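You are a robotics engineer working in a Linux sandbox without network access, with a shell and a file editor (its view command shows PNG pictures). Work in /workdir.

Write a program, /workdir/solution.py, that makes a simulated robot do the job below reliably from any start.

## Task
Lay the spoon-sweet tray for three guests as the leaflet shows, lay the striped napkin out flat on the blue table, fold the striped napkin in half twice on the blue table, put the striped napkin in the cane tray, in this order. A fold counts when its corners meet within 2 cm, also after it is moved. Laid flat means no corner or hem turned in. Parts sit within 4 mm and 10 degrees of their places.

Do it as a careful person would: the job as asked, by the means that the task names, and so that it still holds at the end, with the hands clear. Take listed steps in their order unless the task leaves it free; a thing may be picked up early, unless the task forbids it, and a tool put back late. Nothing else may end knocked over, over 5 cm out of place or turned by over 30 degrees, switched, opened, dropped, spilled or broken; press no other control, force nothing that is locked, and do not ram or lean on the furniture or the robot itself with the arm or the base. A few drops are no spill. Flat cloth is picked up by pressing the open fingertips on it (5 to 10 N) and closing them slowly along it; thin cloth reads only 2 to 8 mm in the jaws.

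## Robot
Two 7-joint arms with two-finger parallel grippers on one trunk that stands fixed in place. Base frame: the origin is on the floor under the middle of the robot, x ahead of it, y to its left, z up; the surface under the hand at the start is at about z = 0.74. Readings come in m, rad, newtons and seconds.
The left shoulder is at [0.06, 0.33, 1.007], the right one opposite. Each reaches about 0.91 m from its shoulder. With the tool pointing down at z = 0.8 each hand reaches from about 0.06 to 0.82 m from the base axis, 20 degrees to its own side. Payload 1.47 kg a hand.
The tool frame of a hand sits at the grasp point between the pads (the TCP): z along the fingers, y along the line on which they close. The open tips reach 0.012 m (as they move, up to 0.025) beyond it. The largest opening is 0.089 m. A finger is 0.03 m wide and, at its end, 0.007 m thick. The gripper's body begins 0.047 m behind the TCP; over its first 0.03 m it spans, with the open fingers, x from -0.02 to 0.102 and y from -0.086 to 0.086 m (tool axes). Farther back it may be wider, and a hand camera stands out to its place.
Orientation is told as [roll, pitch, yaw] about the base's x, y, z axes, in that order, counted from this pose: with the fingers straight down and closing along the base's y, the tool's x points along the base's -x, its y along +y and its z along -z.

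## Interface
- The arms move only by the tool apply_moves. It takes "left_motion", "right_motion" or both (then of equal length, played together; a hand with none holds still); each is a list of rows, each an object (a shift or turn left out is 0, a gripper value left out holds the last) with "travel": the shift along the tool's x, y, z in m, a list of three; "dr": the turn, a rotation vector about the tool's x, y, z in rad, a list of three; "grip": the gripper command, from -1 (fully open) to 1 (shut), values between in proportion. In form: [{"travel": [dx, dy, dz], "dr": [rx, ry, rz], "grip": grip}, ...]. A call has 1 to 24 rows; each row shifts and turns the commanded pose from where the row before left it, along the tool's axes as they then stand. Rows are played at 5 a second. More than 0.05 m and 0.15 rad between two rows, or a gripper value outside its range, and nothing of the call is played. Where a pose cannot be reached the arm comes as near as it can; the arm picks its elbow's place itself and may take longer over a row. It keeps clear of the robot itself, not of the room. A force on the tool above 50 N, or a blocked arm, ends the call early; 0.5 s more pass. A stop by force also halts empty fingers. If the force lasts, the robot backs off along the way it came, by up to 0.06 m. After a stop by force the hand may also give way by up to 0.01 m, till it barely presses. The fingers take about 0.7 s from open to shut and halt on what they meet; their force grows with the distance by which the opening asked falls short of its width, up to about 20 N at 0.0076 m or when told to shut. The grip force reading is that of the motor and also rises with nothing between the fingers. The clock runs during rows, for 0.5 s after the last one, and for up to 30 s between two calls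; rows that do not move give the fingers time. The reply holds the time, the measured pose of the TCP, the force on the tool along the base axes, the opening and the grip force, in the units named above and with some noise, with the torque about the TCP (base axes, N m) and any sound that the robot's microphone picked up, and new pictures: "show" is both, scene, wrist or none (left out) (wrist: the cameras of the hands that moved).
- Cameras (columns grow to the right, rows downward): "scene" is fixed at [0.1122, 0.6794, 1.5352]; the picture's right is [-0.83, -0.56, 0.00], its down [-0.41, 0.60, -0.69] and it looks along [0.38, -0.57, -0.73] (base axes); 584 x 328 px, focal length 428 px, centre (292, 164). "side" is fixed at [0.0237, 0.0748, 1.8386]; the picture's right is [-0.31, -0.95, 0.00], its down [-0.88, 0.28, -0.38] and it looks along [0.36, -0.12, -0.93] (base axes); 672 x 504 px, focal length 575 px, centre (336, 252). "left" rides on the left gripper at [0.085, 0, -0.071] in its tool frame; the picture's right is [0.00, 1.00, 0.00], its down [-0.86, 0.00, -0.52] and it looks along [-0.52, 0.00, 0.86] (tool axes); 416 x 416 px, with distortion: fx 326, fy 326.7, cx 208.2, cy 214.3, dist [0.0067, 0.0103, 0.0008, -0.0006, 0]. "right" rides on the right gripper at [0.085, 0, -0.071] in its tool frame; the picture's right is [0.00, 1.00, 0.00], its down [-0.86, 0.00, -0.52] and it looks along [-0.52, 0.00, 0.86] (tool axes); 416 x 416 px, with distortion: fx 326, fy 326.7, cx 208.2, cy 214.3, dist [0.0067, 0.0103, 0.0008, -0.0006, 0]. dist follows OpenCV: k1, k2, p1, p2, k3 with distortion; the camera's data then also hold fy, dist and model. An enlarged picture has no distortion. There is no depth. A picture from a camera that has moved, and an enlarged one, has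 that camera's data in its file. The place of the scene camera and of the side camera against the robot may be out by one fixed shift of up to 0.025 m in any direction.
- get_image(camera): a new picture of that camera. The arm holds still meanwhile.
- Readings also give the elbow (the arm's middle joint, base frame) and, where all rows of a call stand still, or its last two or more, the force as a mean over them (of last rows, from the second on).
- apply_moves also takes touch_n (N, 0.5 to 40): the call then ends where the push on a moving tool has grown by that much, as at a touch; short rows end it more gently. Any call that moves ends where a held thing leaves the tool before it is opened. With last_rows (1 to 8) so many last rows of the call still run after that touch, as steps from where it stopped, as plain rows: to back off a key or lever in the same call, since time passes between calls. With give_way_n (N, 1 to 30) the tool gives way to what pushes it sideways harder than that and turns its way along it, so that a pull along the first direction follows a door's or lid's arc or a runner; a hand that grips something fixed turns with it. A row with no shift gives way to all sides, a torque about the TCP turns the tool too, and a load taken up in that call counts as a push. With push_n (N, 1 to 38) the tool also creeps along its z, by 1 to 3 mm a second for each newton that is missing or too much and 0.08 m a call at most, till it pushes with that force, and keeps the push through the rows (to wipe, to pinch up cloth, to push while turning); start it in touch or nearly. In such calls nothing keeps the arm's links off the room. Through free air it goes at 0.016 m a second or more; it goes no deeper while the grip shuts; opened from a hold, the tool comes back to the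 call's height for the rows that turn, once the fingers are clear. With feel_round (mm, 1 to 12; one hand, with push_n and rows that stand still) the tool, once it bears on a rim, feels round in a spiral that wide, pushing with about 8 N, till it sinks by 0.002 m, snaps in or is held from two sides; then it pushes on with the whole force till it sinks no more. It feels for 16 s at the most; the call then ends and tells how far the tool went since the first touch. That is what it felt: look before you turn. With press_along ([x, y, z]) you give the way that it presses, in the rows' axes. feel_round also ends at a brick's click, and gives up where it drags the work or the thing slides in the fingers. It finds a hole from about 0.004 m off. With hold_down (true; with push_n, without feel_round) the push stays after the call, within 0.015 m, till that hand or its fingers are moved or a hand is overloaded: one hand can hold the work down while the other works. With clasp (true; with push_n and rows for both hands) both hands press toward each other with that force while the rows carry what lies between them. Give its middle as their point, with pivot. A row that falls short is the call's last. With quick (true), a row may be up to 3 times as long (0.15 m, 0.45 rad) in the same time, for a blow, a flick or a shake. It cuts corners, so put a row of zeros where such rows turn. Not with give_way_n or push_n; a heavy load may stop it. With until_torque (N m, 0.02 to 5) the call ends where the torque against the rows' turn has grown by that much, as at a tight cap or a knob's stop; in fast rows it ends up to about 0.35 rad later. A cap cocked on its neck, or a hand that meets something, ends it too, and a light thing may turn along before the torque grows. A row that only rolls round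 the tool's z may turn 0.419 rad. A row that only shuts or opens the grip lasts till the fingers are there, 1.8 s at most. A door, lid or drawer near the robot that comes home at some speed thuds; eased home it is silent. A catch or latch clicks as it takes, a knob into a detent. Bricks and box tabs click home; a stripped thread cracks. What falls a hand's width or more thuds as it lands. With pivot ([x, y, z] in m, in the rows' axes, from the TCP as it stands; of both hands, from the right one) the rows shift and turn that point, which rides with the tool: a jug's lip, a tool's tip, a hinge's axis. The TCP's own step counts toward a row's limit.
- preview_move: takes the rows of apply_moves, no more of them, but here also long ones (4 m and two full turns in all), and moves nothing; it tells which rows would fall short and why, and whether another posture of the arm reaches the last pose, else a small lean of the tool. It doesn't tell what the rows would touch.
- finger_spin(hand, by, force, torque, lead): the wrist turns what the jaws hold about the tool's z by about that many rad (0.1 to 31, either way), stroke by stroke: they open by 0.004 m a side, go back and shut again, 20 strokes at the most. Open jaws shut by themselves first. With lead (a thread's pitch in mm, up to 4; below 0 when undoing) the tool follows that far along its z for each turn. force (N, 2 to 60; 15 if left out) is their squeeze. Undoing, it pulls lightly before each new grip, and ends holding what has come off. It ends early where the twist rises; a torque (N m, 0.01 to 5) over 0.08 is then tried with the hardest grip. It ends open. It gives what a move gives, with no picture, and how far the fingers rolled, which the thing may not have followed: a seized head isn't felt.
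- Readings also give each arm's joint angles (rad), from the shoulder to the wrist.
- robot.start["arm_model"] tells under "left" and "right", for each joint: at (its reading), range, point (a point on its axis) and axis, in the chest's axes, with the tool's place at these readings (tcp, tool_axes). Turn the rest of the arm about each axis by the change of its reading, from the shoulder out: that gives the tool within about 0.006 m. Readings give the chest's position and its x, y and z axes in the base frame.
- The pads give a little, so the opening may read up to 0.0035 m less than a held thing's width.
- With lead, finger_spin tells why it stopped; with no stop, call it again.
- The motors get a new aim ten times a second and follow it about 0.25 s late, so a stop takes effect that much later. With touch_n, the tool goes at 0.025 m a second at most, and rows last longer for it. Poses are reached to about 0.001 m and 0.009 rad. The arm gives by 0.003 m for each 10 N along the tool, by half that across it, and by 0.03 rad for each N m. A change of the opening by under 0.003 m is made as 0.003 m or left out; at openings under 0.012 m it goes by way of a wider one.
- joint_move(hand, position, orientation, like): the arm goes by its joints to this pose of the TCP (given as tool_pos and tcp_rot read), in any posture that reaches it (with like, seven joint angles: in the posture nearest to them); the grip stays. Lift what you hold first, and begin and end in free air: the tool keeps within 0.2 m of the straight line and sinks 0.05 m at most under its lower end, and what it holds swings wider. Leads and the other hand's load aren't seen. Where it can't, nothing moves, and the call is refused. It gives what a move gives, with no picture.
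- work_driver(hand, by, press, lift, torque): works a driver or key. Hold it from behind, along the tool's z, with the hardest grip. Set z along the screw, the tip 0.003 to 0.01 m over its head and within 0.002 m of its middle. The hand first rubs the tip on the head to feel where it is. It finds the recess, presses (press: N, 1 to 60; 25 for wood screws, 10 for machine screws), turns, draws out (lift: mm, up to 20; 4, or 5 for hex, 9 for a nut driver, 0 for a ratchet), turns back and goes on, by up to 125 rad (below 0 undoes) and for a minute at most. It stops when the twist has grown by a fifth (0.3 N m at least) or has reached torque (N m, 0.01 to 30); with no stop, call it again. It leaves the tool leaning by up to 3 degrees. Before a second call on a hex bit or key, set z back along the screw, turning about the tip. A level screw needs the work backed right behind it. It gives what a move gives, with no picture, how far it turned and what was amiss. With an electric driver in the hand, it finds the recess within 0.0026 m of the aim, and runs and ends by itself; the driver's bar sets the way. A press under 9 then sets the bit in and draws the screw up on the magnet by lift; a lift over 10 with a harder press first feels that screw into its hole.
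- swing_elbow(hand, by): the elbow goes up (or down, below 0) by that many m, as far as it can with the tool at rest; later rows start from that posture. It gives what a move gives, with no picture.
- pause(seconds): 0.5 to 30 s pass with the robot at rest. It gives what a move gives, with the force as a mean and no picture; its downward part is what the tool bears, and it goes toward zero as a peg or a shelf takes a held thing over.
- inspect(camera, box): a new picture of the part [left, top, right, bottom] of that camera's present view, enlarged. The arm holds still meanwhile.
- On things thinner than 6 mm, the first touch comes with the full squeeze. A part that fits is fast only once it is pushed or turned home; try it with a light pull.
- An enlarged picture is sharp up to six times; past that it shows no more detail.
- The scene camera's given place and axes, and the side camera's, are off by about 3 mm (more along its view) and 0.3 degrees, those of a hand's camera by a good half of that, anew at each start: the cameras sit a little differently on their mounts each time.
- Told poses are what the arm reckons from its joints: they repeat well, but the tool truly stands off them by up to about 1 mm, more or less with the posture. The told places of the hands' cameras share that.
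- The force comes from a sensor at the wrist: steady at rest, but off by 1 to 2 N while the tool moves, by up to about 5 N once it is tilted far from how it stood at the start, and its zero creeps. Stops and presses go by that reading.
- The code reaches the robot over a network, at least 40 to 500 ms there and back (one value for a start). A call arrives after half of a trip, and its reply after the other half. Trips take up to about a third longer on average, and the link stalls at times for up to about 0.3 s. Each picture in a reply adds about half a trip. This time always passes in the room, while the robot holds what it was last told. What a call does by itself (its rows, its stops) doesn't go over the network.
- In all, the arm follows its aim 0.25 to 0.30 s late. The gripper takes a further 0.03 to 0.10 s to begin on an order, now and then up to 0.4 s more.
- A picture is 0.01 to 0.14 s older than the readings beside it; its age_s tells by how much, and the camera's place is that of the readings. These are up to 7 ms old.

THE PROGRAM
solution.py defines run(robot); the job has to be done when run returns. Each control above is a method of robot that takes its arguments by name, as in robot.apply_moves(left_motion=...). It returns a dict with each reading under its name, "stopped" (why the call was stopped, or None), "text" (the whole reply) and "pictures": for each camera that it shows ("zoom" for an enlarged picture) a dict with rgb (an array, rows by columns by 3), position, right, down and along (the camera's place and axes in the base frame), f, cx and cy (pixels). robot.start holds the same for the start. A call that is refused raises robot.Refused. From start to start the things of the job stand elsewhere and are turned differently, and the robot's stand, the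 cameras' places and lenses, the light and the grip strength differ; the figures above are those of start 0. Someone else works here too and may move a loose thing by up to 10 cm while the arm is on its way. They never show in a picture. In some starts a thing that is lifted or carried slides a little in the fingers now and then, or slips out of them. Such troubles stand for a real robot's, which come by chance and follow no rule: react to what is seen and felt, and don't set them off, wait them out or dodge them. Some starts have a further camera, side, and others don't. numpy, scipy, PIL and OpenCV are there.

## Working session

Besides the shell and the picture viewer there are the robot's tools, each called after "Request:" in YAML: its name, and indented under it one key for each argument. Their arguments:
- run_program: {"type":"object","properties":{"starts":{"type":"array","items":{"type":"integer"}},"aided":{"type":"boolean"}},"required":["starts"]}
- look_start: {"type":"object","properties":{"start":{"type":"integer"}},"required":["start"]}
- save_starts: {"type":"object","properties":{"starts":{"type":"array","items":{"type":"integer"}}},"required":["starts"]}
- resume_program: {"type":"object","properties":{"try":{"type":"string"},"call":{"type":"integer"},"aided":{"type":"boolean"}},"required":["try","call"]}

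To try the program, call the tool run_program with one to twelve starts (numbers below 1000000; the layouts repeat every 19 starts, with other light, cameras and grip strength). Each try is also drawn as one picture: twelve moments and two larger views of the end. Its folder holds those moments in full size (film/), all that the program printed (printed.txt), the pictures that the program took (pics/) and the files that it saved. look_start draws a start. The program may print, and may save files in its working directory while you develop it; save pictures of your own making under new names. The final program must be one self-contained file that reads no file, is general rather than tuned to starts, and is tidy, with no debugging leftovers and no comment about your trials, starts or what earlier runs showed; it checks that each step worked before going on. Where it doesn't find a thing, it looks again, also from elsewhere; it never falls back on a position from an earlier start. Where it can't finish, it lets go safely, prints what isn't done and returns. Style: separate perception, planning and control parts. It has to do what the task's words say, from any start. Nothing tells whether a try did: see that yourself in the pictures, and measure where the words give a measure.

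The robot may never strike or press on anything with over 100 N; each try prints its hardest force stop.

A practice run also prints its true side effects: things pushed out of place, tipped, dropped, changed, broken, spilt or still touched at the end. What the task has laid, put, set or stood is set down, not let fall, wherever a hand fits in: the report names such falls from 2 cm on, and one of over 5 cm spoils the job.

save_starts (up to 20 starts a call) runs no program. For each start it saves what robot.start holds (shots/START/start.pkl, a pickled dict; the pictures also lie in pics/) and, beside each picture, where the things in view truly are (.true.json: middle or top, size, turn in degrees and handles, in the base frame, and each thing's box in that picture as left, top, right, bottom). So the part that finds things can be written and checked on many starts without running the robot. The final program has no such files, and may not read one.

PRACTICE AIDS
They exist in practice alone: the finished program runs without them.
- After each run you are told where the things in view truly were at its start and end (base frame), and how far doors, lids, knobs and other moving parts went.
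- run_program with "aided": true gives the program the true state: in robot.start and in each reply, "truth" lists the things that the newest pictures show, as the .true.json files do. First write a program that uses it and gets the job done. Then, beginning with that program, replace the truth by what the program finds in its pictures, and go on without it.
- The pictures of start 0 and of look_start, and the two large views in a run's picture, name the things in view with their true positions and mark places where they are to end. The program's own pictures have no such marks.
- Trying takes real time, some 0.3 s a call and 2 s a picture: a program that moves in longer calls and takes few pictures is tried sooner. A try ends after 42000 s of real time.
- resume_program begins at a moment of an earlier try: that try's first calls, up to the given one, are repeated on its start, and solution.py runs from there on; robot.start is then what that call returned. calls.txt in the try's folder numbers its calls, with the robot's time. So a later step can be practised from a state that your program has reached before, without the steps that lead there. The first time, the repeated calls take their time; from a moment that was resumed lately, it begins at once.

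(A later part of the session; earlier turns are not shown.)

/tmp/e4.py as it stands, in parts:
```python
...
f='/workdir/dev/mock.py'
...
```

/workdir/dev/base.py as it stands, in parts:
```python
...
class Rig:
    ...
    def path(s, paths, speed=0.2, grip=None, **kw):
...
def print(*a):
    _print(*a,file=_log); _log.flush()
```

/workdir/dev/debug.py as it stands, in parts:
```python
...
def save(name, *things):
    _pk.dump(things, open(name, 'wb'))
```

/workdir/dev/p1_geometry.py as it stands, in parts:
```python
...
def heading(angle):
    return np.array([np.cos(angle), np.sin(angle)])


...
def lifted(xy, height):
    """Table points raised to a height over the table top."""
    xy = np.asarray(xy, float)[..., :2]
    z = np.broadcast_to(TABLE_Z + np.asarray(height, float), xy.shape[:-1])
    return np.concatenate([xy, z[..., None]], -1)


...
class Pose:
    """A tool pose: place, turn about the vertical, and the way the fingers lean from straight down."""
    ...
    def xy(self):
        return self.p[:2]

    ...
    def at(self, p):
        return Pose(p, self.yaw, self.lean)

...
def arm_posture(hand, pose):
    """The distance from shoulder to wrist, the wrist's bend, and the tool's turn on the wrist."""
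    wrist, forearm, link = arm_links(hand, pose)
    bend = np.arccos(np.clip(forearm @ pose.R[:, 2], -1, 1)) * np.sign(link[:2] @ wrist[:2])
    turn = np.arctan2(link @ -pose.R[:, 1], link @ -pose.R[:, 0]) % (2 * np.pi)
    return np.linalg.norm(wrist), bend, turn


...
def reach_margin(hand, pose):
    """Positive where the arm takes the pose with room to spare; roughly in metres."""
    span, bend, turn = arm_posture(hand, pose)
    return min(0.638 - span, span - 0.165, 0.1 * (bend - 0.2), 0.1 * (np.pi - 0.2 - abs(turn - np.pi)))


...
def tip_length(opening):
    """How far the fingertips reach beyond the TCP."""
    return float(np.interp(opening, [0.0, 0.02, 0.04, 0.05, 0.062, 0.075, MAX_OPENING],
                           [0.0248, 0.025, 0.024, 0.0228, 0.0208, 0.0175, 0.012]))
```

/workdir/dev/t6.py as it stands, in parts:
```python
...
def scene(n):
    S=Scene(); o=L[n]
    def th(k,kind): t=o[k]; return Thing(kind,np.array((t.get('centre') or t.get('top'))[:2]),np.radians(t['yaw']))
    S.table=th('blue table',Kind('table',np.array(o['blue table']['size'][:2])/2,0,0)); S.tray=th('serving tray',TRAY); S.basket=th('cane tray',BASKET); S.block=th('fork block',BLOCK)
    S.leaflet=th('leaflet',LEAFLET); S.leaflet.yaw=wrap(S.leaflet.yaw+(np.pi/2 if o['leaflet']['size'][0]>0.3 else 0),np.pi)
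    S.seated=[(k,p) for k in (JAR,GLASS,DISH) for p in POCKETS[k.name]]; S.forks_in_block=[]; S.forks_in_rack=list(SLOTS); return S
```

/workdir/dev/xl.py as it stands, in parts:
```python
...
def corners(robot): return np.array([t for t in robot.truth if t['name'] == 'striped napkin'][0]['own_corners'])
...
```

```bash
cd /workdir/dev; cat p2b_napkin.py; cat xl.py xr.py; cat p9_run.py; cat debug.py
```

```text
NAPKIN_SIDE = 0.27
NAPKIN = Kind("napkin", (NAPKIN_SIDE / 2, NAPKIN_SIDE / 2), 0.0, 0.002, period=np.pi / 2)
SHORTEST_SIDES = np.array([(0.264, 0.264), (0.122, 0.255), (0.12, 0.12)])
LONGEST_SIDES = np.array([(0.29, 0.29), (0.15, 0.292), (0.152, 0.158)])
DEEPEST_FLAWS = (0.0068, 0.016, 0.016)
STRIPE_FROM_HEM = {True: 0.0445, False: 0.032}
REDNESS = np.array([1.0, -1.0, 0.0])


def is_cloth(colour):
    return colour @ WARMTH > 0.3


@dataclass
class Tip:
    """A place where the napkin's outline juts out: the way it points, the angle that the outline turns by,
    and how much it looks like one of the napkin's own corners."""
    xy: np.ndarray
    outward: np.ndarray
    turn: float
    likeness: float


@dataclass
class Flaw:
    """A place on the napkin's proper outline, and how far inside of it the cloth ends."""
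    xy: np.ndarray
    outward: np.ndarray
    depth: float


class Cloth:
    """The napkin as views from above show it: the patch of warm colour on the table that has the most red in it."""

    def __init__(self, views, grid, scene):
        self.grid = grid
        in_picture = colour_field(views, grid, 0.001, lambda colour: 1) > 0
        views = [view.without(scene.solids()) for view in views]
        warm = colour_field(views, grid, 0.001, is_cloth) * (scene.table.gap(grid.xy) < -0.002)
        self.red = colour_field(views, grid, 0.001, lambda colour: np.clip((colour @ REDNESS - 0.5) / 0.4, 0, 1))
        labels, count = ndimage.label(ndimage.binary_opening(warm > 0.5, iterations=2))
        reds = ndimage.sum_labels(self.red, labels, np.arange(1, count + 2))
        self.mask = ndimage.binary_fill_holes(labels == reds.argmax() + 1)
        self.share = self.mask.sum() * (grid.cell / NAPKIN_SIDE) ** 2
        self.found = self.share > 0.08
        self.whole = self.found and in_picture[ndimage.binary_dilation(self.mask, iterations=3)].all()
        self.inside = (ndimage.distance_transform_edt(self.mask) - ndimage.distance_transform_edt(~self.mask)) * grid.cell
        if self.found:
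            self.centre = grid.xy[self.mask].mean(0)
            self.outline = grid.xy[self.mask & ~ndimage.binary_erosion(self.mask)]

    def box(self):
        return box_round(self.outline)

    def corners(self):
        """The outline's four outermost points, counterclockwise."""
        ways = heading(self.box().yaw + (np.arange(4) + 0.5) * np.pi / 2)
        return self.outline[(self.outline @ ways).argmax(0)]

    def tips(self):
        """The places that stay outermost over a wide range of directions, counterclockwise."""
        ways = heading(np.arange(120) * np.pi / 60)
        outermost, tips = self.outline[(self.outline @ ways).argmax(0)], []
        close = np.linalg.norm(outermost[:, None] - outermost, axis=-1) < 0.008
        while close.sum(1).max() >= 8:
            group = close[close.sum(1).argmax()].copy()
            outward = unit(ways[:, group].sum(1))
            xy = self.outline[(self.outline @ outward).argmax()]
            tips.append(Tip(xy, outward, group.sum() * np.pi / 60, self.corner_likeness(xy)))
            close[group] = close[:, group] = False
        return sorted(tips, key=lambda tip: bearing(tip.outward))

    def corner_likeness(self, xy):
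        """How well two hems at a right angle, with the first stripe at its proper distance, fit at a point."""
        spots = xy + patch((-0.002, 0, 0.002), (-0.002, 0, 0.002))
        angles, short, best = np.arange(0, 2 * np.pi, 0.06), np.linspace(0.003, 0.024, 6), 0.0
        cloth, red = self.mask.astype(np.float32), self.red
        for red_hem, mirror in itertools.product((True, False), (1, -1)):
            stripe = STRIPE_FROM_HEM[red_hem]
            long = np.linspace(0.003, stripe + 0.005, 10)
            tests = [(1 - cloth, patch(short - 0.004, (-0.003, -0.007))), (1 - cloth, patch((-0.003, -0.007), long - 0.004)),
                     (cloth, patch(short, 0.002)), (cloth, patch(0.002, long)),
                     (cloth - red, patch(short[:4], np.linspace(0.008, stripe - 0.01, 4))),
                     (red, patch(short[:4], (stripe - 0.003, stripe + 0.003))),
                     (0.3 + 0.7 * red if red_hem else 1 - red, patch(short, 0.0015))]
            axes = np.stack([heading(angles).T, mirror * heading(angles + np.pi / 2).T], 1)
            shares = [self.grid.read(layer, spots[:, None, None] + points @ axes).mean(-1) for layer, points in tests]
            best = max(best, np.prod(shares, 0).max())
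        return best

    def frame(self):
        """The points where straight lines along the four sides meet."""
        corners, lines = self.corners(), []
        for a, b in zip(corners, np.roll(corners, -1, 0)):
            along, across = ((self.outline - a) @ turn2(bearing(b - a))).T
            on_side = (np.abs(along - dist(a, b) / 2) < 0.43 * dist(a, b) + 0.002) & (np.abs(across) < 0.05)
            along, across = np.append(along[on_side], (0, 1e-3 + dist(a, b))), np.append(across[on_side], (0, 0))
            slope, offset = 0.0, np.median(across)
            for _ in range(6):
                slope, offset = np.polyfit(along, across, 1, w=1 / np.hypot(1, (across - slope * along - offset) / 0.002))
            normal = turn2(bearing(b - a)) @ (-slope, 1)
            lines.append((*normal, normal @ a + offset))
        pairs = [np.array([lines[k - 1], lines[k]]) for k in range(4)]
        return np.array([np.linalg.lstsq(pair[:, :2], pair[:, 2], rcond=None)[0] for pair in pairs])

    def flaw(self):
        """The place where the napkin falls shortest of its frame."""
        frame = self.frame()
        spots = np.vstack(np.linspace(frame, np.roll(frame, 1, 0), 40))
        worst = spots[self.grid.read(self.inside, spots).argmin()]
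        ranges = np.linalg.norm(self.outline - worst, axis=1)
        near = self.outline[ranges < 1.15 * ranges.min() + 1e-4].mean(0)
        return Flaw(worst, unit(unit(worst - near) + unit(worst - self.centre)), -self.grid.read(self.inside, worst))

    def open_corners(self, spines):
        """The corners of the frame that lie on none of the spines, which face in the given ways."""
        frame = self.frame()
        return [Flaw(xy, unit(unit(xy - frame[k - 1]) + unit(xy - frame[k - 3])), 0.0) for k, xy in enumerate(frame)
                if all((xy - self.centre) @ heading(spine) < 0 for spine in spines)]

    def has_size(self, folds, slack=0.0):
        """Whether the sides are as long as those of the napkin folded so many times."""
        framed, outer = (np.sort(np.linalg.norm(four - np.roll(four, 1, 0), axis=1)) for four in (self.frame(), self.corners()))
        return ((framed > SHORTEST_SIDES[folds].repeat(2) - slack).all()
                and (np.maximum(framed, outer) < LONGEST_SIDES[folds].repeat(2) + slack).all())

    def lies_folded(self, folds, slack=0.0):
        """Whether the outline is that of the napkin folded so many times, with no corner or hem turned in."""
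        return self.has_size(folds, slack) and self.flaw().depth < DEEPEST_FLAWS[folds] + slack

    def same_as(self, other):
        return other is not None and np.abs(other.grid.read(other.inside, self.outline)).mean() < 0.004

    def agrees_with(self, view, scene):
        """Whether a closer view still shows the napkin's edge where it was."""
        colour, seen = view.without(scene.solids()).sample(lifted(self.grid.xy, 0.001))
        band = seen & (np.abs(np.abs(self.inside) - 0.012) < 0.005) & (scene.table.gap(self.grid.xy) < -0.005)
        return band.sum() < 300 or (is_cloth(colour) == self.mask)[band].mean() > (0.85 if self.share > 0.9 else 0.72)


def stripes_in(view, scene):
    """The smallest rectangle round the napkin's stripes near the cane tray, or None if none lie in that tray."""
    grid = Grid.around(scene.basket.xy, 0.16, 0.001)
    view = view.without([solid for solid in scene.solids() if solid is not scene.basket])
    red = grid.xy[ndimage.binary_opening(colour_field([view], grid, 0.01, lambda colour: colour @ REDNESS > 1.0) > 0.5, iterations=2)]
    if (scene.basket.gap(red) < -0.01).sum() > 200:
        return box_round(red)


def lies_stowed(stripes, basket):
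    return (stripes is not None and basket.gap(stripes.corners()).max() < 0.0
            and 0.045 < min(stripes.kind.half) and abs(max(stripes.kind.half) - NAPKIN_SIDE / 4) < 0.011)
def restore(robot, name):
    import os, pickle
    B = Bench(robot); B.arms.rest(); f = '/workdir/dev/state_%s.pk' % name
    if os.path.exists(f):
        st = pickle.load(open(f, 'rb')); B.scene.napkin = st.pop('napkin')
        for k, v in st.items():
            kind = {'table': None, 'tray': TRAY, 'block': BLOCK, 'basket': BASKET, 'leaflet': LEAFLET}[k]
            setattr(B.scene, k, Thing(kind or Kind('table', v[2], 0, 0), v[0], v[1]))
    else:
        B.survey(); pickle.dump(dict({k: (t.xy, t.yaw, t.kind.half) for k in ('table', 'tray', 'block', 'basket', 'leaflet') for t in [getattr(B.scene, k)]}, napkin=B.scene.napkin), open(f, 'wb'))
    return B
def corners(robot): return np.array([t for t in robot.truth if t['name'] == 'striped napkin'][0]['own_corners'])
def _truth(self, tag):
    r = self.arms.robot; A = self.arms
    tips = np.array([A.pose(h).p + TIP_LENGTH * A.pose(h).R[:, 2] for h in HANDS])
    r.get_image(camera='right')
    t = [t for t in r.truth or [] if t['name'] == 'striped napkin']
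    note('STAGE', tag, r.n, str(dict(tips=np.round(tips, 4).tolist(), C=t[0]['own_corners'] if t else None, w=[A.opening(h) for h in HANDS])))
def _fold(self, cloth, folds):
    carry = plan_fold(cloth, folds, self.site, self.scene.table, self.scene.solids())
    if not carry or carry.margin < -0.008:
        note('NOFOLD', carry and carry.margin); self.spread(cloth); raise Setback("it lies out of reach")
    note('FOLD', carry.up[0], carry.down[-1], carry.margin)
    self.spines = self.spines[:folds]
    (self.crease if folds else self.pinch_up)(cloth, carry)
    _truth(self, 'C')
    self.trace(carry, carry.up, 0.12)
    _truth(self, 'H')
    self.trace(carry, carry.down, 0.12)
    _truth(self, 'std')
    self.release(carry)
NapkinFolder.fold = _fold
def _one(self, tag):
    r = self.arms.robot; p = self.arms.pose('right'); r.get_image(camera='right')
    t = [t for t in r.truth or [] if t['name'] == 'striped napkin']
    if t:
        C = np.array(t[0]['own_corners']); tip = p.p + TIP_LENGTH * p.R[:, 2]; D = C - tip; a = unit(p.R[:2, 1]); a = a * np.sign(-D[:, :2].mean(0) @ a); b = turn2(np.pi / 2) @ a
        note('ONE', tag, r.n, '|'.join('%4.0f %4.0f %4.0f' % (1000 * d[:2] @ b, 1000 * d[:2] @ a, -1000 * d[2]) for d in D), 'E%.0f' % (1000 * max(dist(u, v) for u in C for v in C)), 'w%.1f' % (1000 * self.arms.opening('right')))
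_stow, _trace, _undo = NapkinFolder.stow, NapkinFolder.trace, NapkinFolder.undo_pinches
def _st(self, cloth):
    self.stowing = True
    try: _stow(self, cloth)
    finally: self.stowing = False
def _tr(self, carry, lines, speed=0.15):
    if getattr(self, 'stowing', 0) and len(lines) == 3: _one(self, 'pinched'); _trace(self, carry, lines, speed); _one(self, 'hang')
    elif getattr(self, 'stowing', 0) and len(lines) == 6: _trace(self, carry, lines[:3], speed); _one(self, 'wall'); _trace(self, carry, lines[3:], speed); _one(self, 'in'); self.stowing = False
    else: _trace(self, carry, lines, speed)
NapkinFolder.stow, NapkinFolder.trace = _st, _tr
def run(robot):
    V = ticket(); robot.tag = 'cloth'
    B = restore(robot, '221'); F = NapkinFolder(B); S = B.scene; A = B.arms
    F.site = plan_site(S.table, [s for s in S.solids() if s is not S.basket]); note('TRAY DONE')
    cloth = F.view(); F.spines = [bearing(cloth.centre - corners(robot)[:, :2].mean(0))]
    F.fold(cloth, 1)
    cloth = F.view()
    F.fetch = lambda s: None
    try: F.stow(cloth)
    except Setback as s: note('SETBACK', s)


def run(robot):
    bench = Bench(robot)
    try:
        bench.survey()
        TrayLayer(bench).lay()
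        NapkinFolder(bench).tidy_away()
    except Trouble as trouble:
        print("Not done:", trouble)
    for hand in HANDS:
        bench.park(hand)

# ---- debug wrapper (not in the final program)
import pickle as _pk, time as _time, builtins as _bi, traceback as _tb
_log = open('log.txt', 'w'); _T0 = _time.time()
def note(*a):
    if a and a[0] == 'HANG':
        if OPT.get('watch'):
            r = a[1]; A = Arms(r); A.readings = r.last; m = (A.pose('left').p + A.pose('right').p) / 2 - [0, 0, 0.14]; p = _SPY[0].start0
            d = m - p['position']; u = p['cx'] + p['f'] * (d @ p['right']) / (d @ p['along']); v = p['cy'] + p['f'] * (d @ p['down']) / (d @ p['along'])
            try: r.inspect(camera='scene', box=[int(max(u - 85, 0)), int(max(v - 85, 0)), int(min(u + 85, 584)), int(min(v + 85, 328))]); note('SNAP hang', r.n)
            except Exception as e: note(e)
        return
    if a and a[0] == 'CLOTH':
        c = a[1]; t = [t for t in _SPY[0].truth or [] if t['name'] == 'striped napkin']; C = np.array(t[0]['own_corners']) if t else None
        return note('SNAP view', a[2], 'share %.2f' % c.share, 'box', np.round(2000 * np.sort(c.box().kind.half)).astype(int), 'd', round(1000 * c.flaw().depth),
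                    *(['T', t[0]['lies_open'], [round(dist(C[i], C[j]) * 1000) for i, j in ((0, 1), (1, 2), (2, 3), (3, 0), (0, 2), (1, 3))], 'z', np.round((C[:, 2] - .74) * 1000).astype(int)] if t else []))
    with np.printoptions(precision=4, suppress=True, linewidth=200):
        _bi.print(*[round(x, 4) if isinstance(x, float) else x for x in a], file=_log); _log.flush()
Pose.__repr__ = lambda s: 'P(%.4f %.4f h%.4f y%.2f l%.2f,%.2f)' % (s.p[0], s.p[1], s.p[2]-TABLE_Z, s.yaw, *s.lean)
class Spy:
    def __init__(s, robot):
        s._r = robot; s.start = robot.start; s.Refused = robot.Refused; s.n = 0; s.last = robot.start; s.truth = robot.start.get('truth'); s.tag = ''; s.start0 = robot.start.get('pictures', {}).get('scene')
    def __getattr__(s, name):
        f = getattr(s._r, name)
        def call(**kw):
            rep = f(**kw); s.n += 1
            import sys
            fr = sys._getframe(1); chain = []
            while fr and len(chain) < 9: chain.append(fr.f_code.co_name); fr = fr.f_back
            chain = [c for c in chain if c not in ('play', 'follow', 'go', 'picture', 'run', '_run', '<module>', '_run_code', '_run_module_as_main','<listcomp>','<genexpr>')][:3]
            if 'time_s' in rep:
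                s.last = rep; A = Arms(s); A.readings = rep
                hs = [h for h in HANDS if h + '_motion' in kw or kw.get('hand') == h] or (list(HANDS) if name == 'pause' else [])
                ex = [l[:30]+'..'+l[-80:] if 'reach' in l else l[:75] for l in rep['text'].split('\n') if not l.startswith(('time_s','left_','right_','chest','left joints','right joints','stops so'))]
                ex = ['touch' if 'force on the tool changed' in e else e for e in ex]
                note('  #%d t%.0f/%.0f %s' % (s.n, rep['time_s'], _time.time()-_T0, '<'.join(chain)), *['%s %r F%s w%.4f g%.0f' % (h[0].upper(), A.pose(h), str(rep[h+'_ft_force']).replace(' ',''), rep[h+'_width'], rep[h+'_grip_force']) for h in hs], *ex)
            for k, p in rep.get('pictures', {}).items():
                s.truth = rep.get('truth')
                _pk.dump(dict(p, truth=rep.get('truth'), camera=kw.get('camera'), box=kw.get('box'), readings={a: b for a, b in s.last.items() if a.startswith(('left_', 'right_', 'time'))}, chain=chain), open('c%03d.pkl' % s.n, 'wb'))
                nap = [t for t in rep.get('truth') or [] if t['name'] == 'striped napkin']
                note('  #%d pic %s %s' % (s.n, kw.get('camera'), '<'.join(chain)), *([str(nap[0]['own_corners']).replace(' ',''), nap[0]['lies_open']] if nap and s.tag == 'cloth' else []))
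            return rep
        return call
_refresh = Scene.refresh
def _spy_refresh(self, view, thing, held=(), **kw):
    masked = view.without([o for o in (*self.upright(), *held) if o is not thing]); before = (thing.xy, thing.yaw)
    r = _refresh(self, view, thing, held, **kw)
    n = _SPY[0].n; _pk.dump(dict(n=n, kind=thing.kind.name, before=before, after=(thing.xy, thing.yaw), lift=thing.lift, clear=np.packbits(masked.clear), eye=view.eye, axes=view.axes, ok=r), open('f%03d_%s.pk' % (n, thing.kind.name[-4:]), 'wb'))
    return r
Scene.refresh = _spy_refresh
_align = Scene.align_tray
def _spy_align(self, view, landmark, held):
    masked = view.without([*self.upright(), held]); b = self.tray.xy; r = _align(self, view, landmark, held); n = _SPY[0].n
    _pk.dump(dict(n=n, kind=landmark.kind.name, radius=landmark.kind.radius, before=(landmark.xy, landmark.yaw), after=(landmark.xy + self.tray.xy - b, landmark.yaw), lift=0, clear=np.packbits(masked.clear), eye=view.eye, axes=view.axes, ok=r), open('f%03d_align.pk' % n, 'wb'))
    return r
Scene.align_tray = _spy_align
_SPY = []
_run = run
def run(robot):
    try:
        _SPY.append(Spy(robot)); return _run(_SPY[0])
    except Exception:
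        note(_tb.format_exc()); raise

Tip.__repr__ = lambda s: 'Tip(%.3f %.3f t%.1f l%.2f)' % (*s.xy, s.turn, s.likeness)
Line.__repr__ = lambda s: 'Line(%.3f %.3f y%.2f s%.3f h%.3f)' % (*s.middle, s.yaw, s.span, s.height)
def ticket():
    import os
    for i in range(100):
        try: os.close(os.open('/workdir/dev/tickets/%d' % i, os.O_CREAT | os.O_EXCL)); return i
        except FileExistsError: pass
def save(name, *things):
    _pk.dump(things, open(name, 'wb'))
```

```bash
cd /workdir/dev; cat t47.py; cat t50.py; cat t51.py; cat t6.py | head -40; cat p3_planning.py | sed -n 1,70p
```

```text
import sys; sys.path.insert(0,'/workdir/dev')
from t6 import *
T=[]
for n in sorted(L):
    S=scene(n); others=[s for s in S.solids() if s is not S.basket]; site=plan_site(S.table,others); pv=plan_pivot(site,others); sh=plan_shift(S.basket,site,pv,S.table,others)
    t=S.table; print(n,'table',t.xy,t.kind.half,round(t.yaw,2),'site',site.xy,round(site.yaw,2),'edge dist',round(-t.gap(site.xy),3),'basket',S.basket.xy,round(S.basket.yaw,2),'shift',sh)
    im=np.full((300,420,3),255,np.uint8); px=lambda p:np.array([210-p[...,1]*240,280-p[...,0]*240]).T.round().astype(np.int32)
    def poly(th,c): cv2.polylines(im,[px(th.corners()[:12])],True,c,1)
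    poly(t,(0,0,255)); poly(site,(255,0,0)); poly(S.basket,(150,100,0)); poly(Thing(BASKET,S.basket.xy+sh,S.basket.yaw),(220,200,150)); poly(S.tray,(0,0,0)); poly(S.block,(0,120,0)); poly(S.leaflet,(120,120,120))
    for h in HANDS: cv2.circle(im,tuple(px(SHOULDER[h][:2]).tolist()),4,(0,0,0),-1)
    cv2.putText(im,str(n),(4,14),0,0.5,(0,0,0),1); T.append(cv2.resize(im,None,fx=0.75,fy=0.75,interpolation=cv2.INTER_AREA))
montage(T,5)
from t6 import *
for edge in (0.19,0.24,0.34):
  for lam in (0.6,0.8):
    print('edge',edge,'lean',lam,'  phi -0.3 0 0.3 0.6 0.9')
    for y in (0.0,-0.06,-0.12,-0.18,-0.24,-0.3,-0.4):
        out=[]
        for phi in (-0.3,0,0.3,0.6,0.9):
            R=[]
            for t in (np.pi/2,-np.pi/2):
                p=Pose([0,0,0],phi+t,lam*heading(phi)); p=p.at(lifted((edge-0.01,y),0.0)-TIP_LENGTH*p.R[:,2]); s,b,tw=arm_posture('right',p)
                R.append((reach_margin('right',p),s,b,tw-np.pi))
            m=max(R); out.append('%4.0f (s%.2f b%5.2f t%4.1f)'%(1000*m[0],*m[1:]))
        print('%5.2f'%y,*out)
from t6 import *
import time
for n in sorted(L):
    S=scene(n); others=[s for s in S.solids() if s is not S.basket]; site=plan_site(S.table,others); pv=plan_pivot(site,others); sh=plan_shift(S.basket,site,pv,S.table,others); S.basket.xy=S.basket.xy+sh
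    t0=time.time(); c1=plan_fold(Sq(site,0.135),0,site,S.table,S.solids()); t1=time.time()
    l=c1.down[-1]; half=Thing(NAPKIN,l.moved(-(0.1165-0.0675),0).middle,l.yaw)
    c2=plan_fold(Sq(half,np.array([0.069,0.137])),1,site,S.table,S.solids()); t2=time.time()
    ex=lambda c:max(dist(p.lean,ln.lean(h)) for h,P in c.poses(c.up+c.down).items() for p,ln in zip(P,c.up+c.down))
    print(n,"sh",sh,"site",site.xy,'%.2f'%site.yaw,'| F1 y%.2f'%c1.up[0].yaw,c1.down[0].middle,'->',l.middle,'%.2f m%.0f ex%.1f %.1fs'%(l.yaw,1000*c1.margin,ex(c1),t1-t0),'| F2',*(('y%.2f'%c2.up[0].yaw,c2.down[0].middle,'->',c2.down[-1].middle,'%.2f m%.0f ex%.1f %.1fs'%(c2.down[-1].yaw,1000*c2.margin,ex(c2),t2-t1)) if c2 else ['none']))
import sys,time; sys.path.insert(0,'/workdir/dev')
from t5 import *
Line.__repr__ = lambda s: 'Line(%.3f %.3f y%.2f s%.3f h%.3f)' % (*s.middle, s.yaw, s.span, s.height)
class Sq(Cloth):
    def __init__(s,site,half):
        s.grid=Grid.around(site.xy,0.3,0.001); s.mask=(np.abs(site.inward(s.grid.xy))<half).all(-1); s.centre=site.xy; s.red=s.mask*0.0
        s.outline=s.grid.xy[s.mask&~ndimage.binary_erosion(s.mask)]; s.inside=(ndimage.distance_transform_edt(s.mask)-ndimage.distance_transform_edt(~s.mask))*0.001
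L=pickle.load(open('/workdir/dev/layouts.pk','rb'))
def scene(n):
    S=Scene(); o=L[n]
    def th(k,kind): t=o[k]; return Thing(kind,np.array((t.get('centre') or t.get('top'))[:2]),np.radians(t['yaw']))
    S.table=th('blue table',Kind('table',np.array(o['blue table']['size'][:2])/2,0,0)); S.tray=th('serving tray',TRAY); S.basket=th('cane tray',BASKET); S.block=th('fork block',BLOCK)
    S.leaflet=th('leaflet',LEAFLET); S.leaflet.yaw=wrap(S.leaflet.yaw+(np.pi/2 if o['leaflet']['size'][0]>0.3 else 0),np.pi)
    S.seated=[(k,p) for k in (JAR,GLASS,DISH) for p in POCKETS[k.name]]; S.forks_in_block=[]; S.forks_in_rack=list(SLOTS); return S


# ======================================================================================
# Planning
# ======================================================================================

PARKED = {"left": Pose([0.25, 0.62, 1.10], 4.1), "right": Pose([0.25, -0.62, 1.10], 2.2)}
SURVEY_SPOTS = {"left": [(0.38, 0.32), (0.38, 0.08), (0.62, 0.08), (0.84, 0.14), (0.62, 0.32), (0.62, 0.55), (0.38, 0.55)],
                "right": [(0.38, -0.45), (0.62, -0.45), (0.62, -0.18), (0.38, -0.18)]}
TILTS = (0.0, -0.2, 0.2, -0.4, 0.4, -0.55)
TILT_COST = 5.0


@dataclass
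class Grip:
    """How a kind is held: its width, the room left on each side before and after, and how high the fingertips are."""
    width: float
    room_before: float
    room_after: float
    tips_at: float

    def opening(self, room):
        return self.width + 2 * room

    def holds(self, opening):
        return abs(opening - self.width + 0.0015) < 0.004


GRIPS = {"jar": Grip(0.049, 0.008, 0.004, 0.032), "glass": Grip(0.0475, 0.008, 0.004, 0.047),
         "dish": Grip(0.058, 0.007, 0.003, 0.018), "fork": Grip(0.0105, 0.01, 0.007, 0.072)}


def hand_points(opening):
    """Points on the outside of fingers, gripper, camera and wrist, in the tool's frame."""
    tip = tip_length(opening)
    points = [(x, side * min(opening / 2 + out, 0.086), tip - back) for side in (-1, 1) for x in (-0.015, 0, 0.015)
              for out, back in ((0, 0), (0.007, 0), (0.013, 0.01), (0.013, 0.025), (0.014, 0.04),
                                (0.022, 0.052), (0.034, 0.064), (0.048, 0.078))]
    points += [(x, y, -0.047) for x in (-0.022, 0, 0.022) for y in np.linspace(-0.05, 0.05, 5)]
    points += [(x, y, z) for x, z in ((-0.046, -0.07), (0.068, -0.06), (0.09, -0.052), (0.103, -0.075))
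               for y in (-0.018, 0, 0.018)]
    points += [(*(0.055 * heading(angle)), z) for angle in np.arange(8) * np.pi / 4 for z in (-0.11, -0.17, -0.24)]
    return np.array(points)


def clearance(poses, body, solids):
    """For each pose, the least distance from points that ride with the tool to the solids."""
    points = np.array([pose.p + body @ pose.R.T for pose in poses])
    least = np.full(len(poses), 1.0)
    for solid in solids:
        if solid.gap(np.array([pose.xy for pose in poses])).min() > 0.2:
            continue
        gap, over = solid.gap(points), points[..., 2] - TABLE_Z - solid.lift - solid.kind.height
        apart = np.hypot(np.maximum(gap, 0), np.maximum(over, 0)) + np.minimum(np.maximum(gap, over), 0)
        least = np.minimum(least, apart.min(1))
    return least


def apart_from(solids, thing):
    """The solids without the thing itself, what it stands on, and the forks in its row."""
    return [solid for solid in solids if solid.gap(thing.xy) > (0.05 if solid.kind is thing.kind is FORK else 0)]


def room_alone(hand, pose):
    """The margin of a pose that one hand takes while the other is parked."""
    margin = reach_margin(hand, pose)
    return min(margin, arms_apart({**PARKED, hand: pose})) if margin > 0 and SIDE[hand] * pose.p[1] < 0 else margin


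def grasp_pose(thing, yaw, tilt):
```

```bash
cd /workdir/dev; export OMP_NUM_THREADS=1; python3 t47.py
```

```text
0 table [ 0.605 -0.05 ] [0.69  0.365] 1.57 site [ 0.448 -0.24 ] 0.5 edge dist 0.208 basket [ 0.466 -0.45 ] 2.23 shift [ 0.0285 -0.1268]
1 table [0.705 0.05 ] [0.69  0.365] 1.57 site [ 0.496 -0.144] -0.0 edge dist 0.156 basket [ 0.606 -0.383] 1.48 shift [-0.0071 -0.0897]
2 table [0.655 0.05 ] [0.69  0.365] 1.57 site [ 0.468 -0.188] 0.15 edge dist 0.178 basket [ 0.504 -0.424] 1.87 shift [-0.0079 -0.0997]
3 table [0.655 0.05 ] [0.69  0.365] 1.57 site [ 0.488 -0.072] 0.15 edge dist 0.198 basket [ 0.518 -0.403] 1.01 shift [ 0.0131 -0.0585]
4 table [0.705 0.   ] [0.69  0.365] 1.57 site [ 0.496 -0.156] -0.0 edge dist 0.156 basket [ 0.579 -0.453] 2.2 shift [-0.0252 -0.0432]
5 table [0.555 0.05 ] [0.69  0.365] 1.57 site [ 0.448 -0.24 ] 0.5 edge dist 0.258 basket [ 0.367 -0.377] 1.94 shift [ 0.2146 -0.1468]
6 table [0.705 0.   ] [0.69  0.365] 1.57 site [ 0.524 -0.204] 0.25 edge dist 0.184 basket [ 0.61  -0.466] 1.94 shift [ 0.011  -0.0488]
7 table [0.705 0.   ] [0.69  0.365] 1.57 site [ 0.52 -0.14] 0.2 edge dist 0.18 basket [ 0.516 -0.434] 1.19 shift [-0.0222 -0.0557]
8 table [0.705 0.1  ] [0.69  0.365] 1.57 site [ 0.496 -0.1  ] -0.0 edge dist 0.156 basket [ 0.46  -0.329] 1.4 shift [ 0.0106 -0.1496]
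9 table [0.555 0.   ] [0.69  0.365] 1.57 site [ 0.428 -0.272] 0.55 edge dist 0.238 basket [ 0.455 -0.472] 2.2 shift [ 0.0647 -0.1128]
10 table [0.555 0.   ] [0.69  0.365] 1.57 site [ 0.448 -0.24 ] 0.5 edge dist 0.258 basket [ 0.312 -0.42 ] 1.48 shift [ 0.035  -0.1561]
11 table [ 0.555 -0.1  ] [0.69  0.365] 1.57 site [ 0.416 -0.292] 0.5 edge dist 0.226 basket [ 0.342 -0.549] 1.76 shift [ 0.0175 -0.0781]
12 table [0.655 0.1  ] [0.69  0.365] 1.57 site [ 0.48  -0.156] 0.3 edge dist 0.19 basket [ 0.416 -0.315] 1.75 shift [-0.0135 -0.1695]
13 table [ 0.555 -0.05 ] [0.69  0.365] 1.57 site [ 0.404 -0.308] 0.5 edge dist 0.214 basket [ 0.404 -0.491] 0.98 shift [ 0.139  -0.1295]
14 table [0.555 0.1  ] [0.69  0.365] 1.57 site [ 0.488 -0.112] 0.25 edge dist 0.298 basket [ 0.318 -0.269] 1.47 shift [ 0.0548 -0.2439]
15 table [ 0.705 -0.05 ] [0.69  0.365] 1.57 site [ 0.54  -0.292] 0.65 edge dist 0.2 basket [ 0.561 -0.462] 1.64 shift [-0.0111 -0.1396]
16 table [0.655 0.05 ] [0.69  0.365] 1.57 site [ 0.48 -0.16] 0.3 edge dist 0.19 basket [ 0.509 -0.385] 2.09 shift [ 0.0399 -0.1025]
17 table [0.555 0.   ] [0.69  0.365] 1.57 site [ 0.444 -0.248] 0.5 edge dist 0.254 basket [ 0.396 -0.445] 1.33 shift [-0.0295 -0.1266]
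18 table [ 0.655 -0.05 ] [0.69  0.365] 1.57 site [ 0.496 -0.316] 0.6 edge dist 0.206 basket [ 0.582 -0.518] 2.06 shift [ 0.0071 -0.0997]
```

View /workdir/v/a.png

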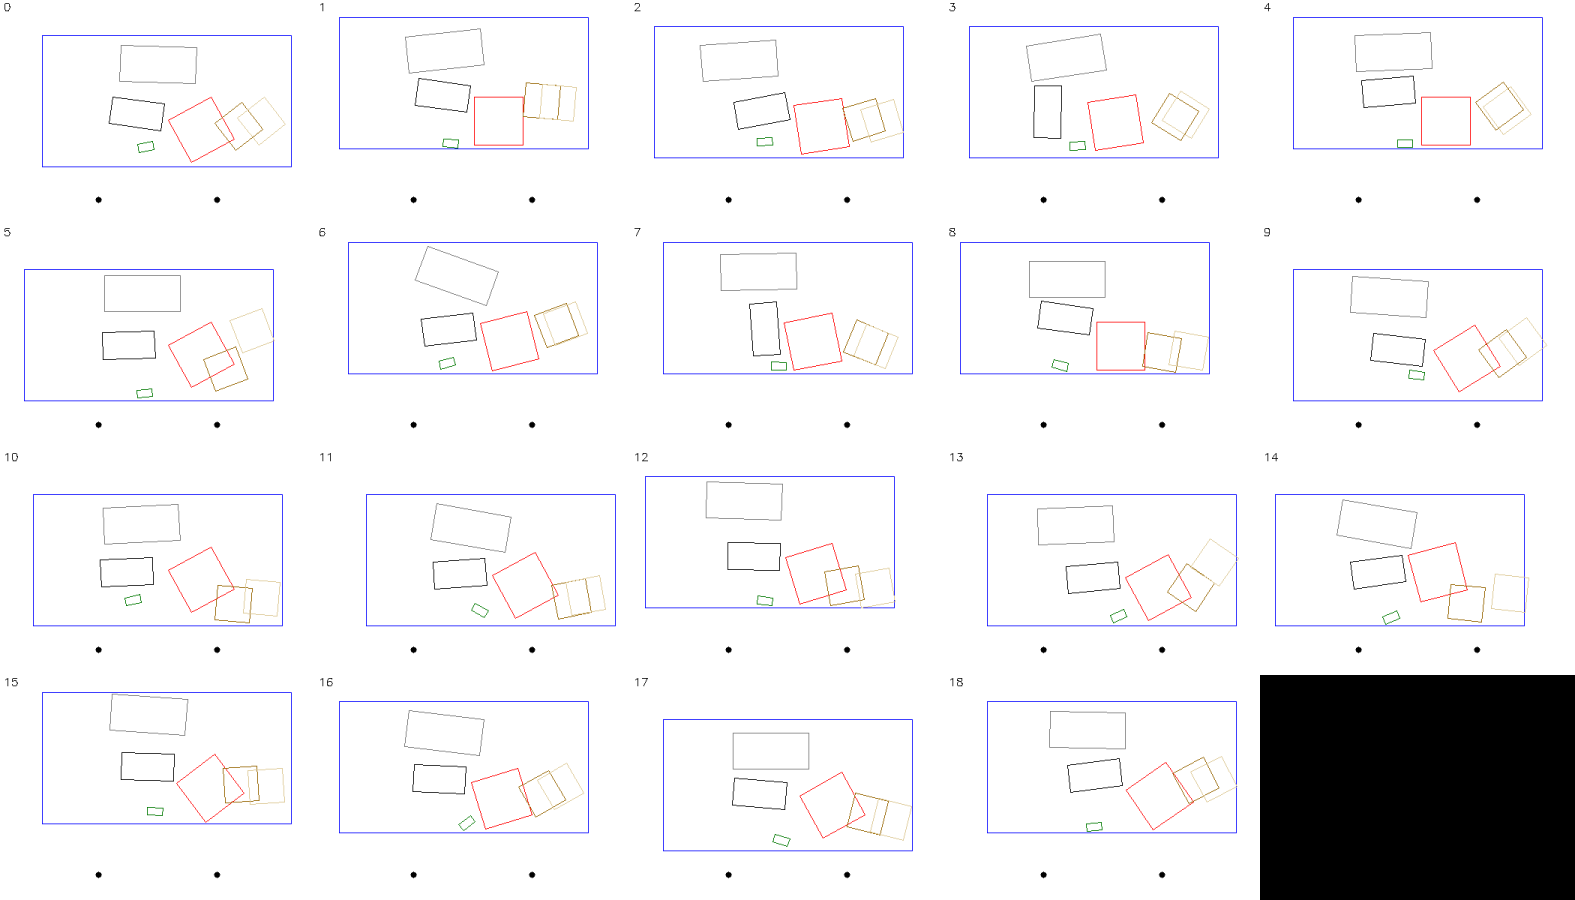

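```bash
cd /workdir; ls runs/060_start221/film | head -20; ls runs/060_start221/*.png; python3 - <<'E'
from PIL import Image
import glob
a=Image.open('start0/pics/000_side.png'); b=Image.open('start0/pics/000_scene.png'); f=sorted(glob.glob('runs/060_start221/film/*'))
c=Image.open(f[3]); print(a.size,b.size,c.size)
W=Image.new('RGB',(a.width+max(b.width,c.width),max(a.height,b.height+c.height)))
W.paste(a,(0,0)); W.paste(b,(a.width,0)); W.paste(c,(a.width,b.height)); W.save('v/a.png')
E
```

```text
00_386s.png
01_386s.png
02_410s.png
03_410s.png
04_434s.png
05_434s.png
06_459s.png
07_459s.png
08_484s.png
09_484s.png
10_493s.png
11_493s.png
runs/060_start221/film.png
(672, 504) (584, 328) (640, 400)
```

View /workdir/v/a.png

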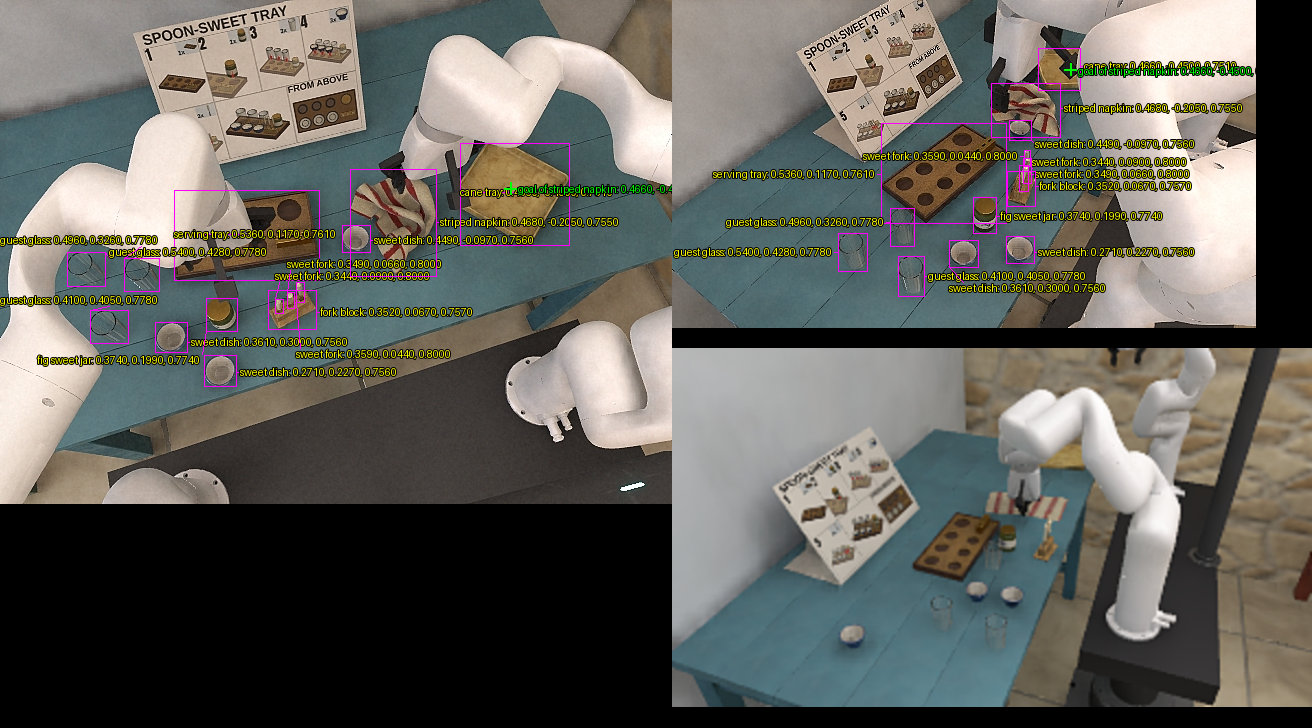

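```bash
cd /workdir/dev; mkdir -p old/v40; cp p*.py old/v40/; cat ed.py
python3 - <<'E'
import sys; sys.path.insert(0,'/workdir/dev')
from t6 import *
for n in sorted(L):
    S=scene(n); e=S.table.xy[0]-0.365; c=S.block.corners(); t=S.tray.corners()
    print(n,'edge %.2f'%e,'block x %.3f..%.3f ymin %.3f'%(c[:,0].min()-e,c[:,0].max()-e,c[:,1].min()),'tray x %.3f ymin %.3f'%(t[:,0].min()-e,t[:,1].min()))
def scoop_pose(point, yaw, lean, opening):
    pose = Pose([0,0,0], yaw - np.pi/2, lean*heading(yaw))
    return pose.at(point - pose.R @ (0, -opening/2, tip_length(opening)))
for edge in (0.19,0.24,0.29,0.34):
  for lam in (0.7,0.9):
    print('edge',edge,'lean',lam,'  phi -0.6 -0.3 0')
    for y in (-0.04,-0.08,-0.12,-0.16,-0.2):
        out=[]
        for phi in (-0.6,-0.3,0):
            R=[]
            for u,z in ((-0.05,-0.05),(-0.008,-0.05),(-0.008,0.006),(0.03,0.08)):
                p=scoop_pose(lifted((edge,y)+u*heading(phi),z),phi,lam,0.08); s,b,tw=arm_posture('right',p); R.append((reach_margin('right',p),s,b,tw-np.pi))
            m=min(R); out.append('%4.0f (s%.2f b%5.2f t%4.1f)'%(1000*m[0],*m[1:]))
        print('%5.2f'%y,*out)
E
```

```text
def sub(f,a,b,n=1):
    f='/workdir/dev/'+f; s=open(f).read(); assert s.count(a)>=1,(f,a); open(f,'w').write(s.replace(a,b) if n==0 else s.replace(a,b,n))
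def cut(f,a,b,new):
    f='/workdir/dev/'+f; s=open(f).read(); i=s.index(a); j=s.index(b,i) if b else len(s); open(f,'w').write(s[:i]+new+s[j:])
P1,P2,P2B,P3,P3B,P4,P5,P6,P9=['/workdir/dev/'+f for f in 'p1_geometry.py p2_perception.py p2b_napkin.py p3_planning.py p3b_napkin.py p4_control.py p5_tray.py p6_napkin.py p9_run.py'.split()]
def rep(f,a,b):
    s=open(f).read(); assert s.count(a)==1,(f,a,s.count(a)); open(f,'w').write(s.replace(a,b))
def between(f,a,b,new):
    s=open(f).read(); i=s.index(a); j=s.index(b,i) if b else len(s); open(f,'w').write(s[:i]+new+s[j:])
0 edge 0.24 block x 0.082..0.142 ymin 0.021 tray x 0.202 ymin -0.037
1 edge 0.34 block x 0.007..0.057 ymin 0.080 tray x 0.205 ymin 0.014
2 edge 0.29 block x 0.067..0.115 ymin 0.085 tray x 0.161 ymin -0.012
3 edge 0.29 block x 0.044..0.092 ymin 0.098 tray x 0.111 ymin 0.229
4 edge 0.34 block x 0.009..0.053 ymin 0.028 tray x 0.232 ymin 0.011
5 edge 0.19 block x 0.018..0.070 ymin 0.030 tray x 0.230 ymin 0.014
6 edge 0.34 block x 0.028..0.094 ymin 0.097 tray x 0.155 ymin -0.020
7 edge 0.34 block x 0.022..0.068 ymin 0.007 tray x 0.100 ymin 0.041
8 edge 0.34 block x 0.016..0.080 ymin 0.190 tray x 0.217 ymin 0.054
9 edge 0.19 block x 0.118..0.172 ymin -0.037 tray x 0.193 ymin -0.043
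10 edge 0.19 block x 0.113..0.175 ymin 0.091 tray x 0.218 ymin 0.023
11 edge 0.19 block x 0.047..0.127 ymin -0.086 tray x 0.207 ymin -0.078
12 edge 0.29 block x 0.014..0.068 ymin 0.083 tray x 0.208 ymin 0.042
13 edge 0.19 block x 0.019..0.093 ymin -0.134 tray x 0.183 ymin -0.097
14 edge 0.19 block x 0.011..0.085 ymin 0.101 tray x 0.206 ymin 0.066
15 edge 0.34 block x 0.047..0.095 ymin -0.027 tray x 0.238 ymin -0.092
16 edge 0.29 block x 0.012..0.100 ymin -0.013 tray x 0.217 ymin 0.036
17 edge 0.19 block x 0.028..0.094 ymin -0.011 tray x 0.230 ymin 0.005
18 edge 0.29 block x 0.009..0.061 ymin 0.005 tray x 0.228 ymin -0.109
edge 0.19 lean 0.7   phi -0.6 -0.3 0
-0.04   67 (s0.33 b 0.87 t-1.2)   58 (s0.30 b 0.78 t-1.2)   50 (s0.27 b 0.70 t-1.2)
-0.08   63 (s0.29 b 0.83 t-1.3)   56 (s0.26 b 0.76 t-1.3)   40 (s0.20 b 0.78 t-0.6)
-0.12   59 (s0.22 b 1.12 t-0.8)   28 (s0.19 b 0.98 t-0.7)   -2 (s0.16 b 0.79 t-0.5)
-0.16   20 (s0.19 b 1.14 t-0.8)  -12 (s0.15 b 1.02 t-0.6)  -88 (s0.17 b-0.68 t-1.4)
-0.20  -19 (s0.15 b 1.21 t-0.7)  -54 (s0.11 b 1.13 t-0.4)  -97 (s0.07 b 1.17 t 0.1)
edge 0.19 lean 0.9   phi -0.6 -0.3 0
-0.04   89 (s0.36 b 1.09 t-1.3)   79 (s0.32 b 0.99 t-1.3)   72 (s0.28 b 0.92 t-1.4)
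-0.08   84 (s0.32 b 1.04 t-1.3)   77 (s0.29 b 0.97 t-1.4)   42 (s0.21 b 0.99 t-0.8)
-0.12   80 (s0.29 b 1.00 t-1.4)   43 (s0.21 b 1.16 t-0.9)   -1 (s0.16 b 1.01 t-0.8)
-0.16   44 (s0.21 b 1.29 t-1.0)    2 (s0.17 b 1.20 t-0.9)  -47 (s0.12 b 1.07 t-0.6)
-0.20    3 (s0.17 b 1.33 t-1.0)  -41 (s0.12 b 1.29 t-0.8) -110 (s0.15 b-0.90 t-1.7)
edge 0.24 lean 0.7   phi -0.6 -0.3 0
-0.04   65 (s0.33 b 0.85 t-1.2)   55 (s0.31 b 0.75 t-1.2)   46 (s0.28 b 0.66 t-1.2)
-0.08   61 (s0.30 b 0.81 t-1.2)   52 (s0.27 b 0.72 t-1.2)   45 (s0.22 b 0.65 t-1.0)
-0.12   57 (s0.26 b 0.77 t-1.3)   41 (s0.21 b 0.84 t-0.6)  -85 (s0.22 b-0.65 t-1.3)
-0.16   33 (s0.20 b 1.00 t-0.7)    2 (s0.17 b 0.82 t-0.5)  -88 (s0.17 b-0.68 t-1.4)
-0.20   -4 (s0.16 b 0.99 t-0.6)  -88 (s0.18 b-0.68 t-1.4)  -88 (s0.14 b-0.68 t-1.5)
edge 0.24 lean 0.9   phi -0.6 -0.3 0
-0.04   86 (s0.36 b 1.06 t-1.3)   76 (s0.32 b 0.96 t-1.3)   69 (s0.25 b 0.89 t-0.8)
-0.08   82 (s0.33 b 1.02 t-1.3)   74 (s0.29 b 0.94 t-1.4)   49 (s0.21 b 0.86 t-0.8)
-0.12   78 (s0.29 b 0.98 t-1.4)   47 (s0.21 b 1.04 t-0.9) -109 (s0.22 b-0.89 t-1.5)
-0.16   49 (s0.21 b 1.18 t-0.9)    6 (s0.17 b 1.03 t-0.8) -110 (s0.19 b-0.90 t-1.6)
-0.20    9 (s0.17 b 1.18 t-0.9)  -38 (s0.13 b 1.03 t-0.7) -112 (s0.16 b-0.92 t-1.7)
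edge 0.29 lean 0.7   phi -0.6 -0.3 0
-0.04   62 (s0.35 b 0.82 t-1.1)   51 (s0.32 b 0.71 t-1.1)   39 (s0.28 b 0.59 t-0.5)
-0.08   58 (s0.31 b 0.78 t-1.2)   49 (s0.29 b 0.69 t-1.2)  -84 (s0.25 b-0.64 t-1.3)
-0.12   55 (s0.28 b 0.75 t-1.2)   47 (s0.26 b 0.67 t-1.3)  -84 (s0.22 b-0.64 t-1.3)
-0.16   52 (s0.25 b 0.72 t-1.3)  -86 (s0.23 b-0.66 t-1.3)  -84 (s0.19 b-0.64 t-1.4)
-0.20   24 (s0.19 b 0.82 t-0.6)  -88 (s0.19 b-0.68 t-1.4)  -85 (s0.16 b-0.65 t-1.5)
edge 0.29 lean 0.9   phi -0.6 -0.3 0
-0.04   83 (s0.37 b 1.03 t-1.2)   73 (s0.33 b 0.93 t-1.3)   59 (s0.27 b 0.79 t-0.8)
-0.08   80 (s0.34 b 1.00 t-1.3)   71 (s0.30 b 0.91 t-1.3) -106 (s0.26 b-0.86 t-1.4)
-0.12   76 (s0.30 b 0.96 t-1.3)   63 (s0.23 b 0.93 t-0.8) -109 (s0.22 b-0.89 t-1.5)
-0.16   65 (s0.23 b 1.07 t-0.9)   27 (s0.19 b 0.88 t-0.8) -110 (s0.19 b-0.90 t-1.6)
-0.20   29 (s0.19 b 1.03 t-0.8) -109 (s0.20 b-0.89 t-1.5) -112 (s0.16 b-0.92 t-1.7)
edge 0.34 lean 0.7   phi -0.6 -0.3 0
-0.04   60 (s0.37 b 0.80 t-1.1)   48 (s0.34 b 0.68 t-1.1)  -77 (s0.32 b-0.57 t-1.1)
-0.08   56 (s0.33 b 0.76 t-1.1)   45 (s0.31 b 0.65 t-1.1)  -80 (s0.27 b-0.60 t-1.2)
-0.12   53 (s0.31 b 0.73 t-1.2)   43 (s0.26 b 0.63 t-0.5)  -80 (s0.25 b-0.60 t-1.3)
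-0.16   50 (s0.28 b 0.70 t-1.2)  -82 (s0.26 b-0.62 t-1.3)  -80 (s0.22 b-0.60 t-1.4)
-0.20   47 (s0.26 b 0.67 t-1.3)  -84 (s0.22 b-0.64 t-1.3)  -81 (s0.20 b-0.61 t-1.4)
edge 0.34 lean 0.9   phi -0.6 -0.3 0
-0.04   81 (s0.38 b 1.01 t-1.2)   70 (s0.34 b 0.90 t-1.2) -102 (s0.31 b-0.82 t-1.3)
-0.08   77 (s0.35 b 0.97 t-1.2)   68 (s0.29 b 0.88 t-0.8) -106 (s0.27 b-0.86 t-1.4)
-0.12   74 (s0.32 b 0.94 t-1.3)   63 (s0.25 b 0.83 t-0.8) -107 (s0.23 b-0.87 t-1.5)
-0.16   72 (s0.29 b 0.92 t-1.3) -107 (s0.26 b-0.87 t-1.4) -109 (s0.20 b-0.89 t-1.5)
-0.20   60 (s0.22 b 0.92 t-0.8) -109 (s0.22 b-0.89 t-1.5) -112 (s0.18 b-0.92 t-1.6)
```

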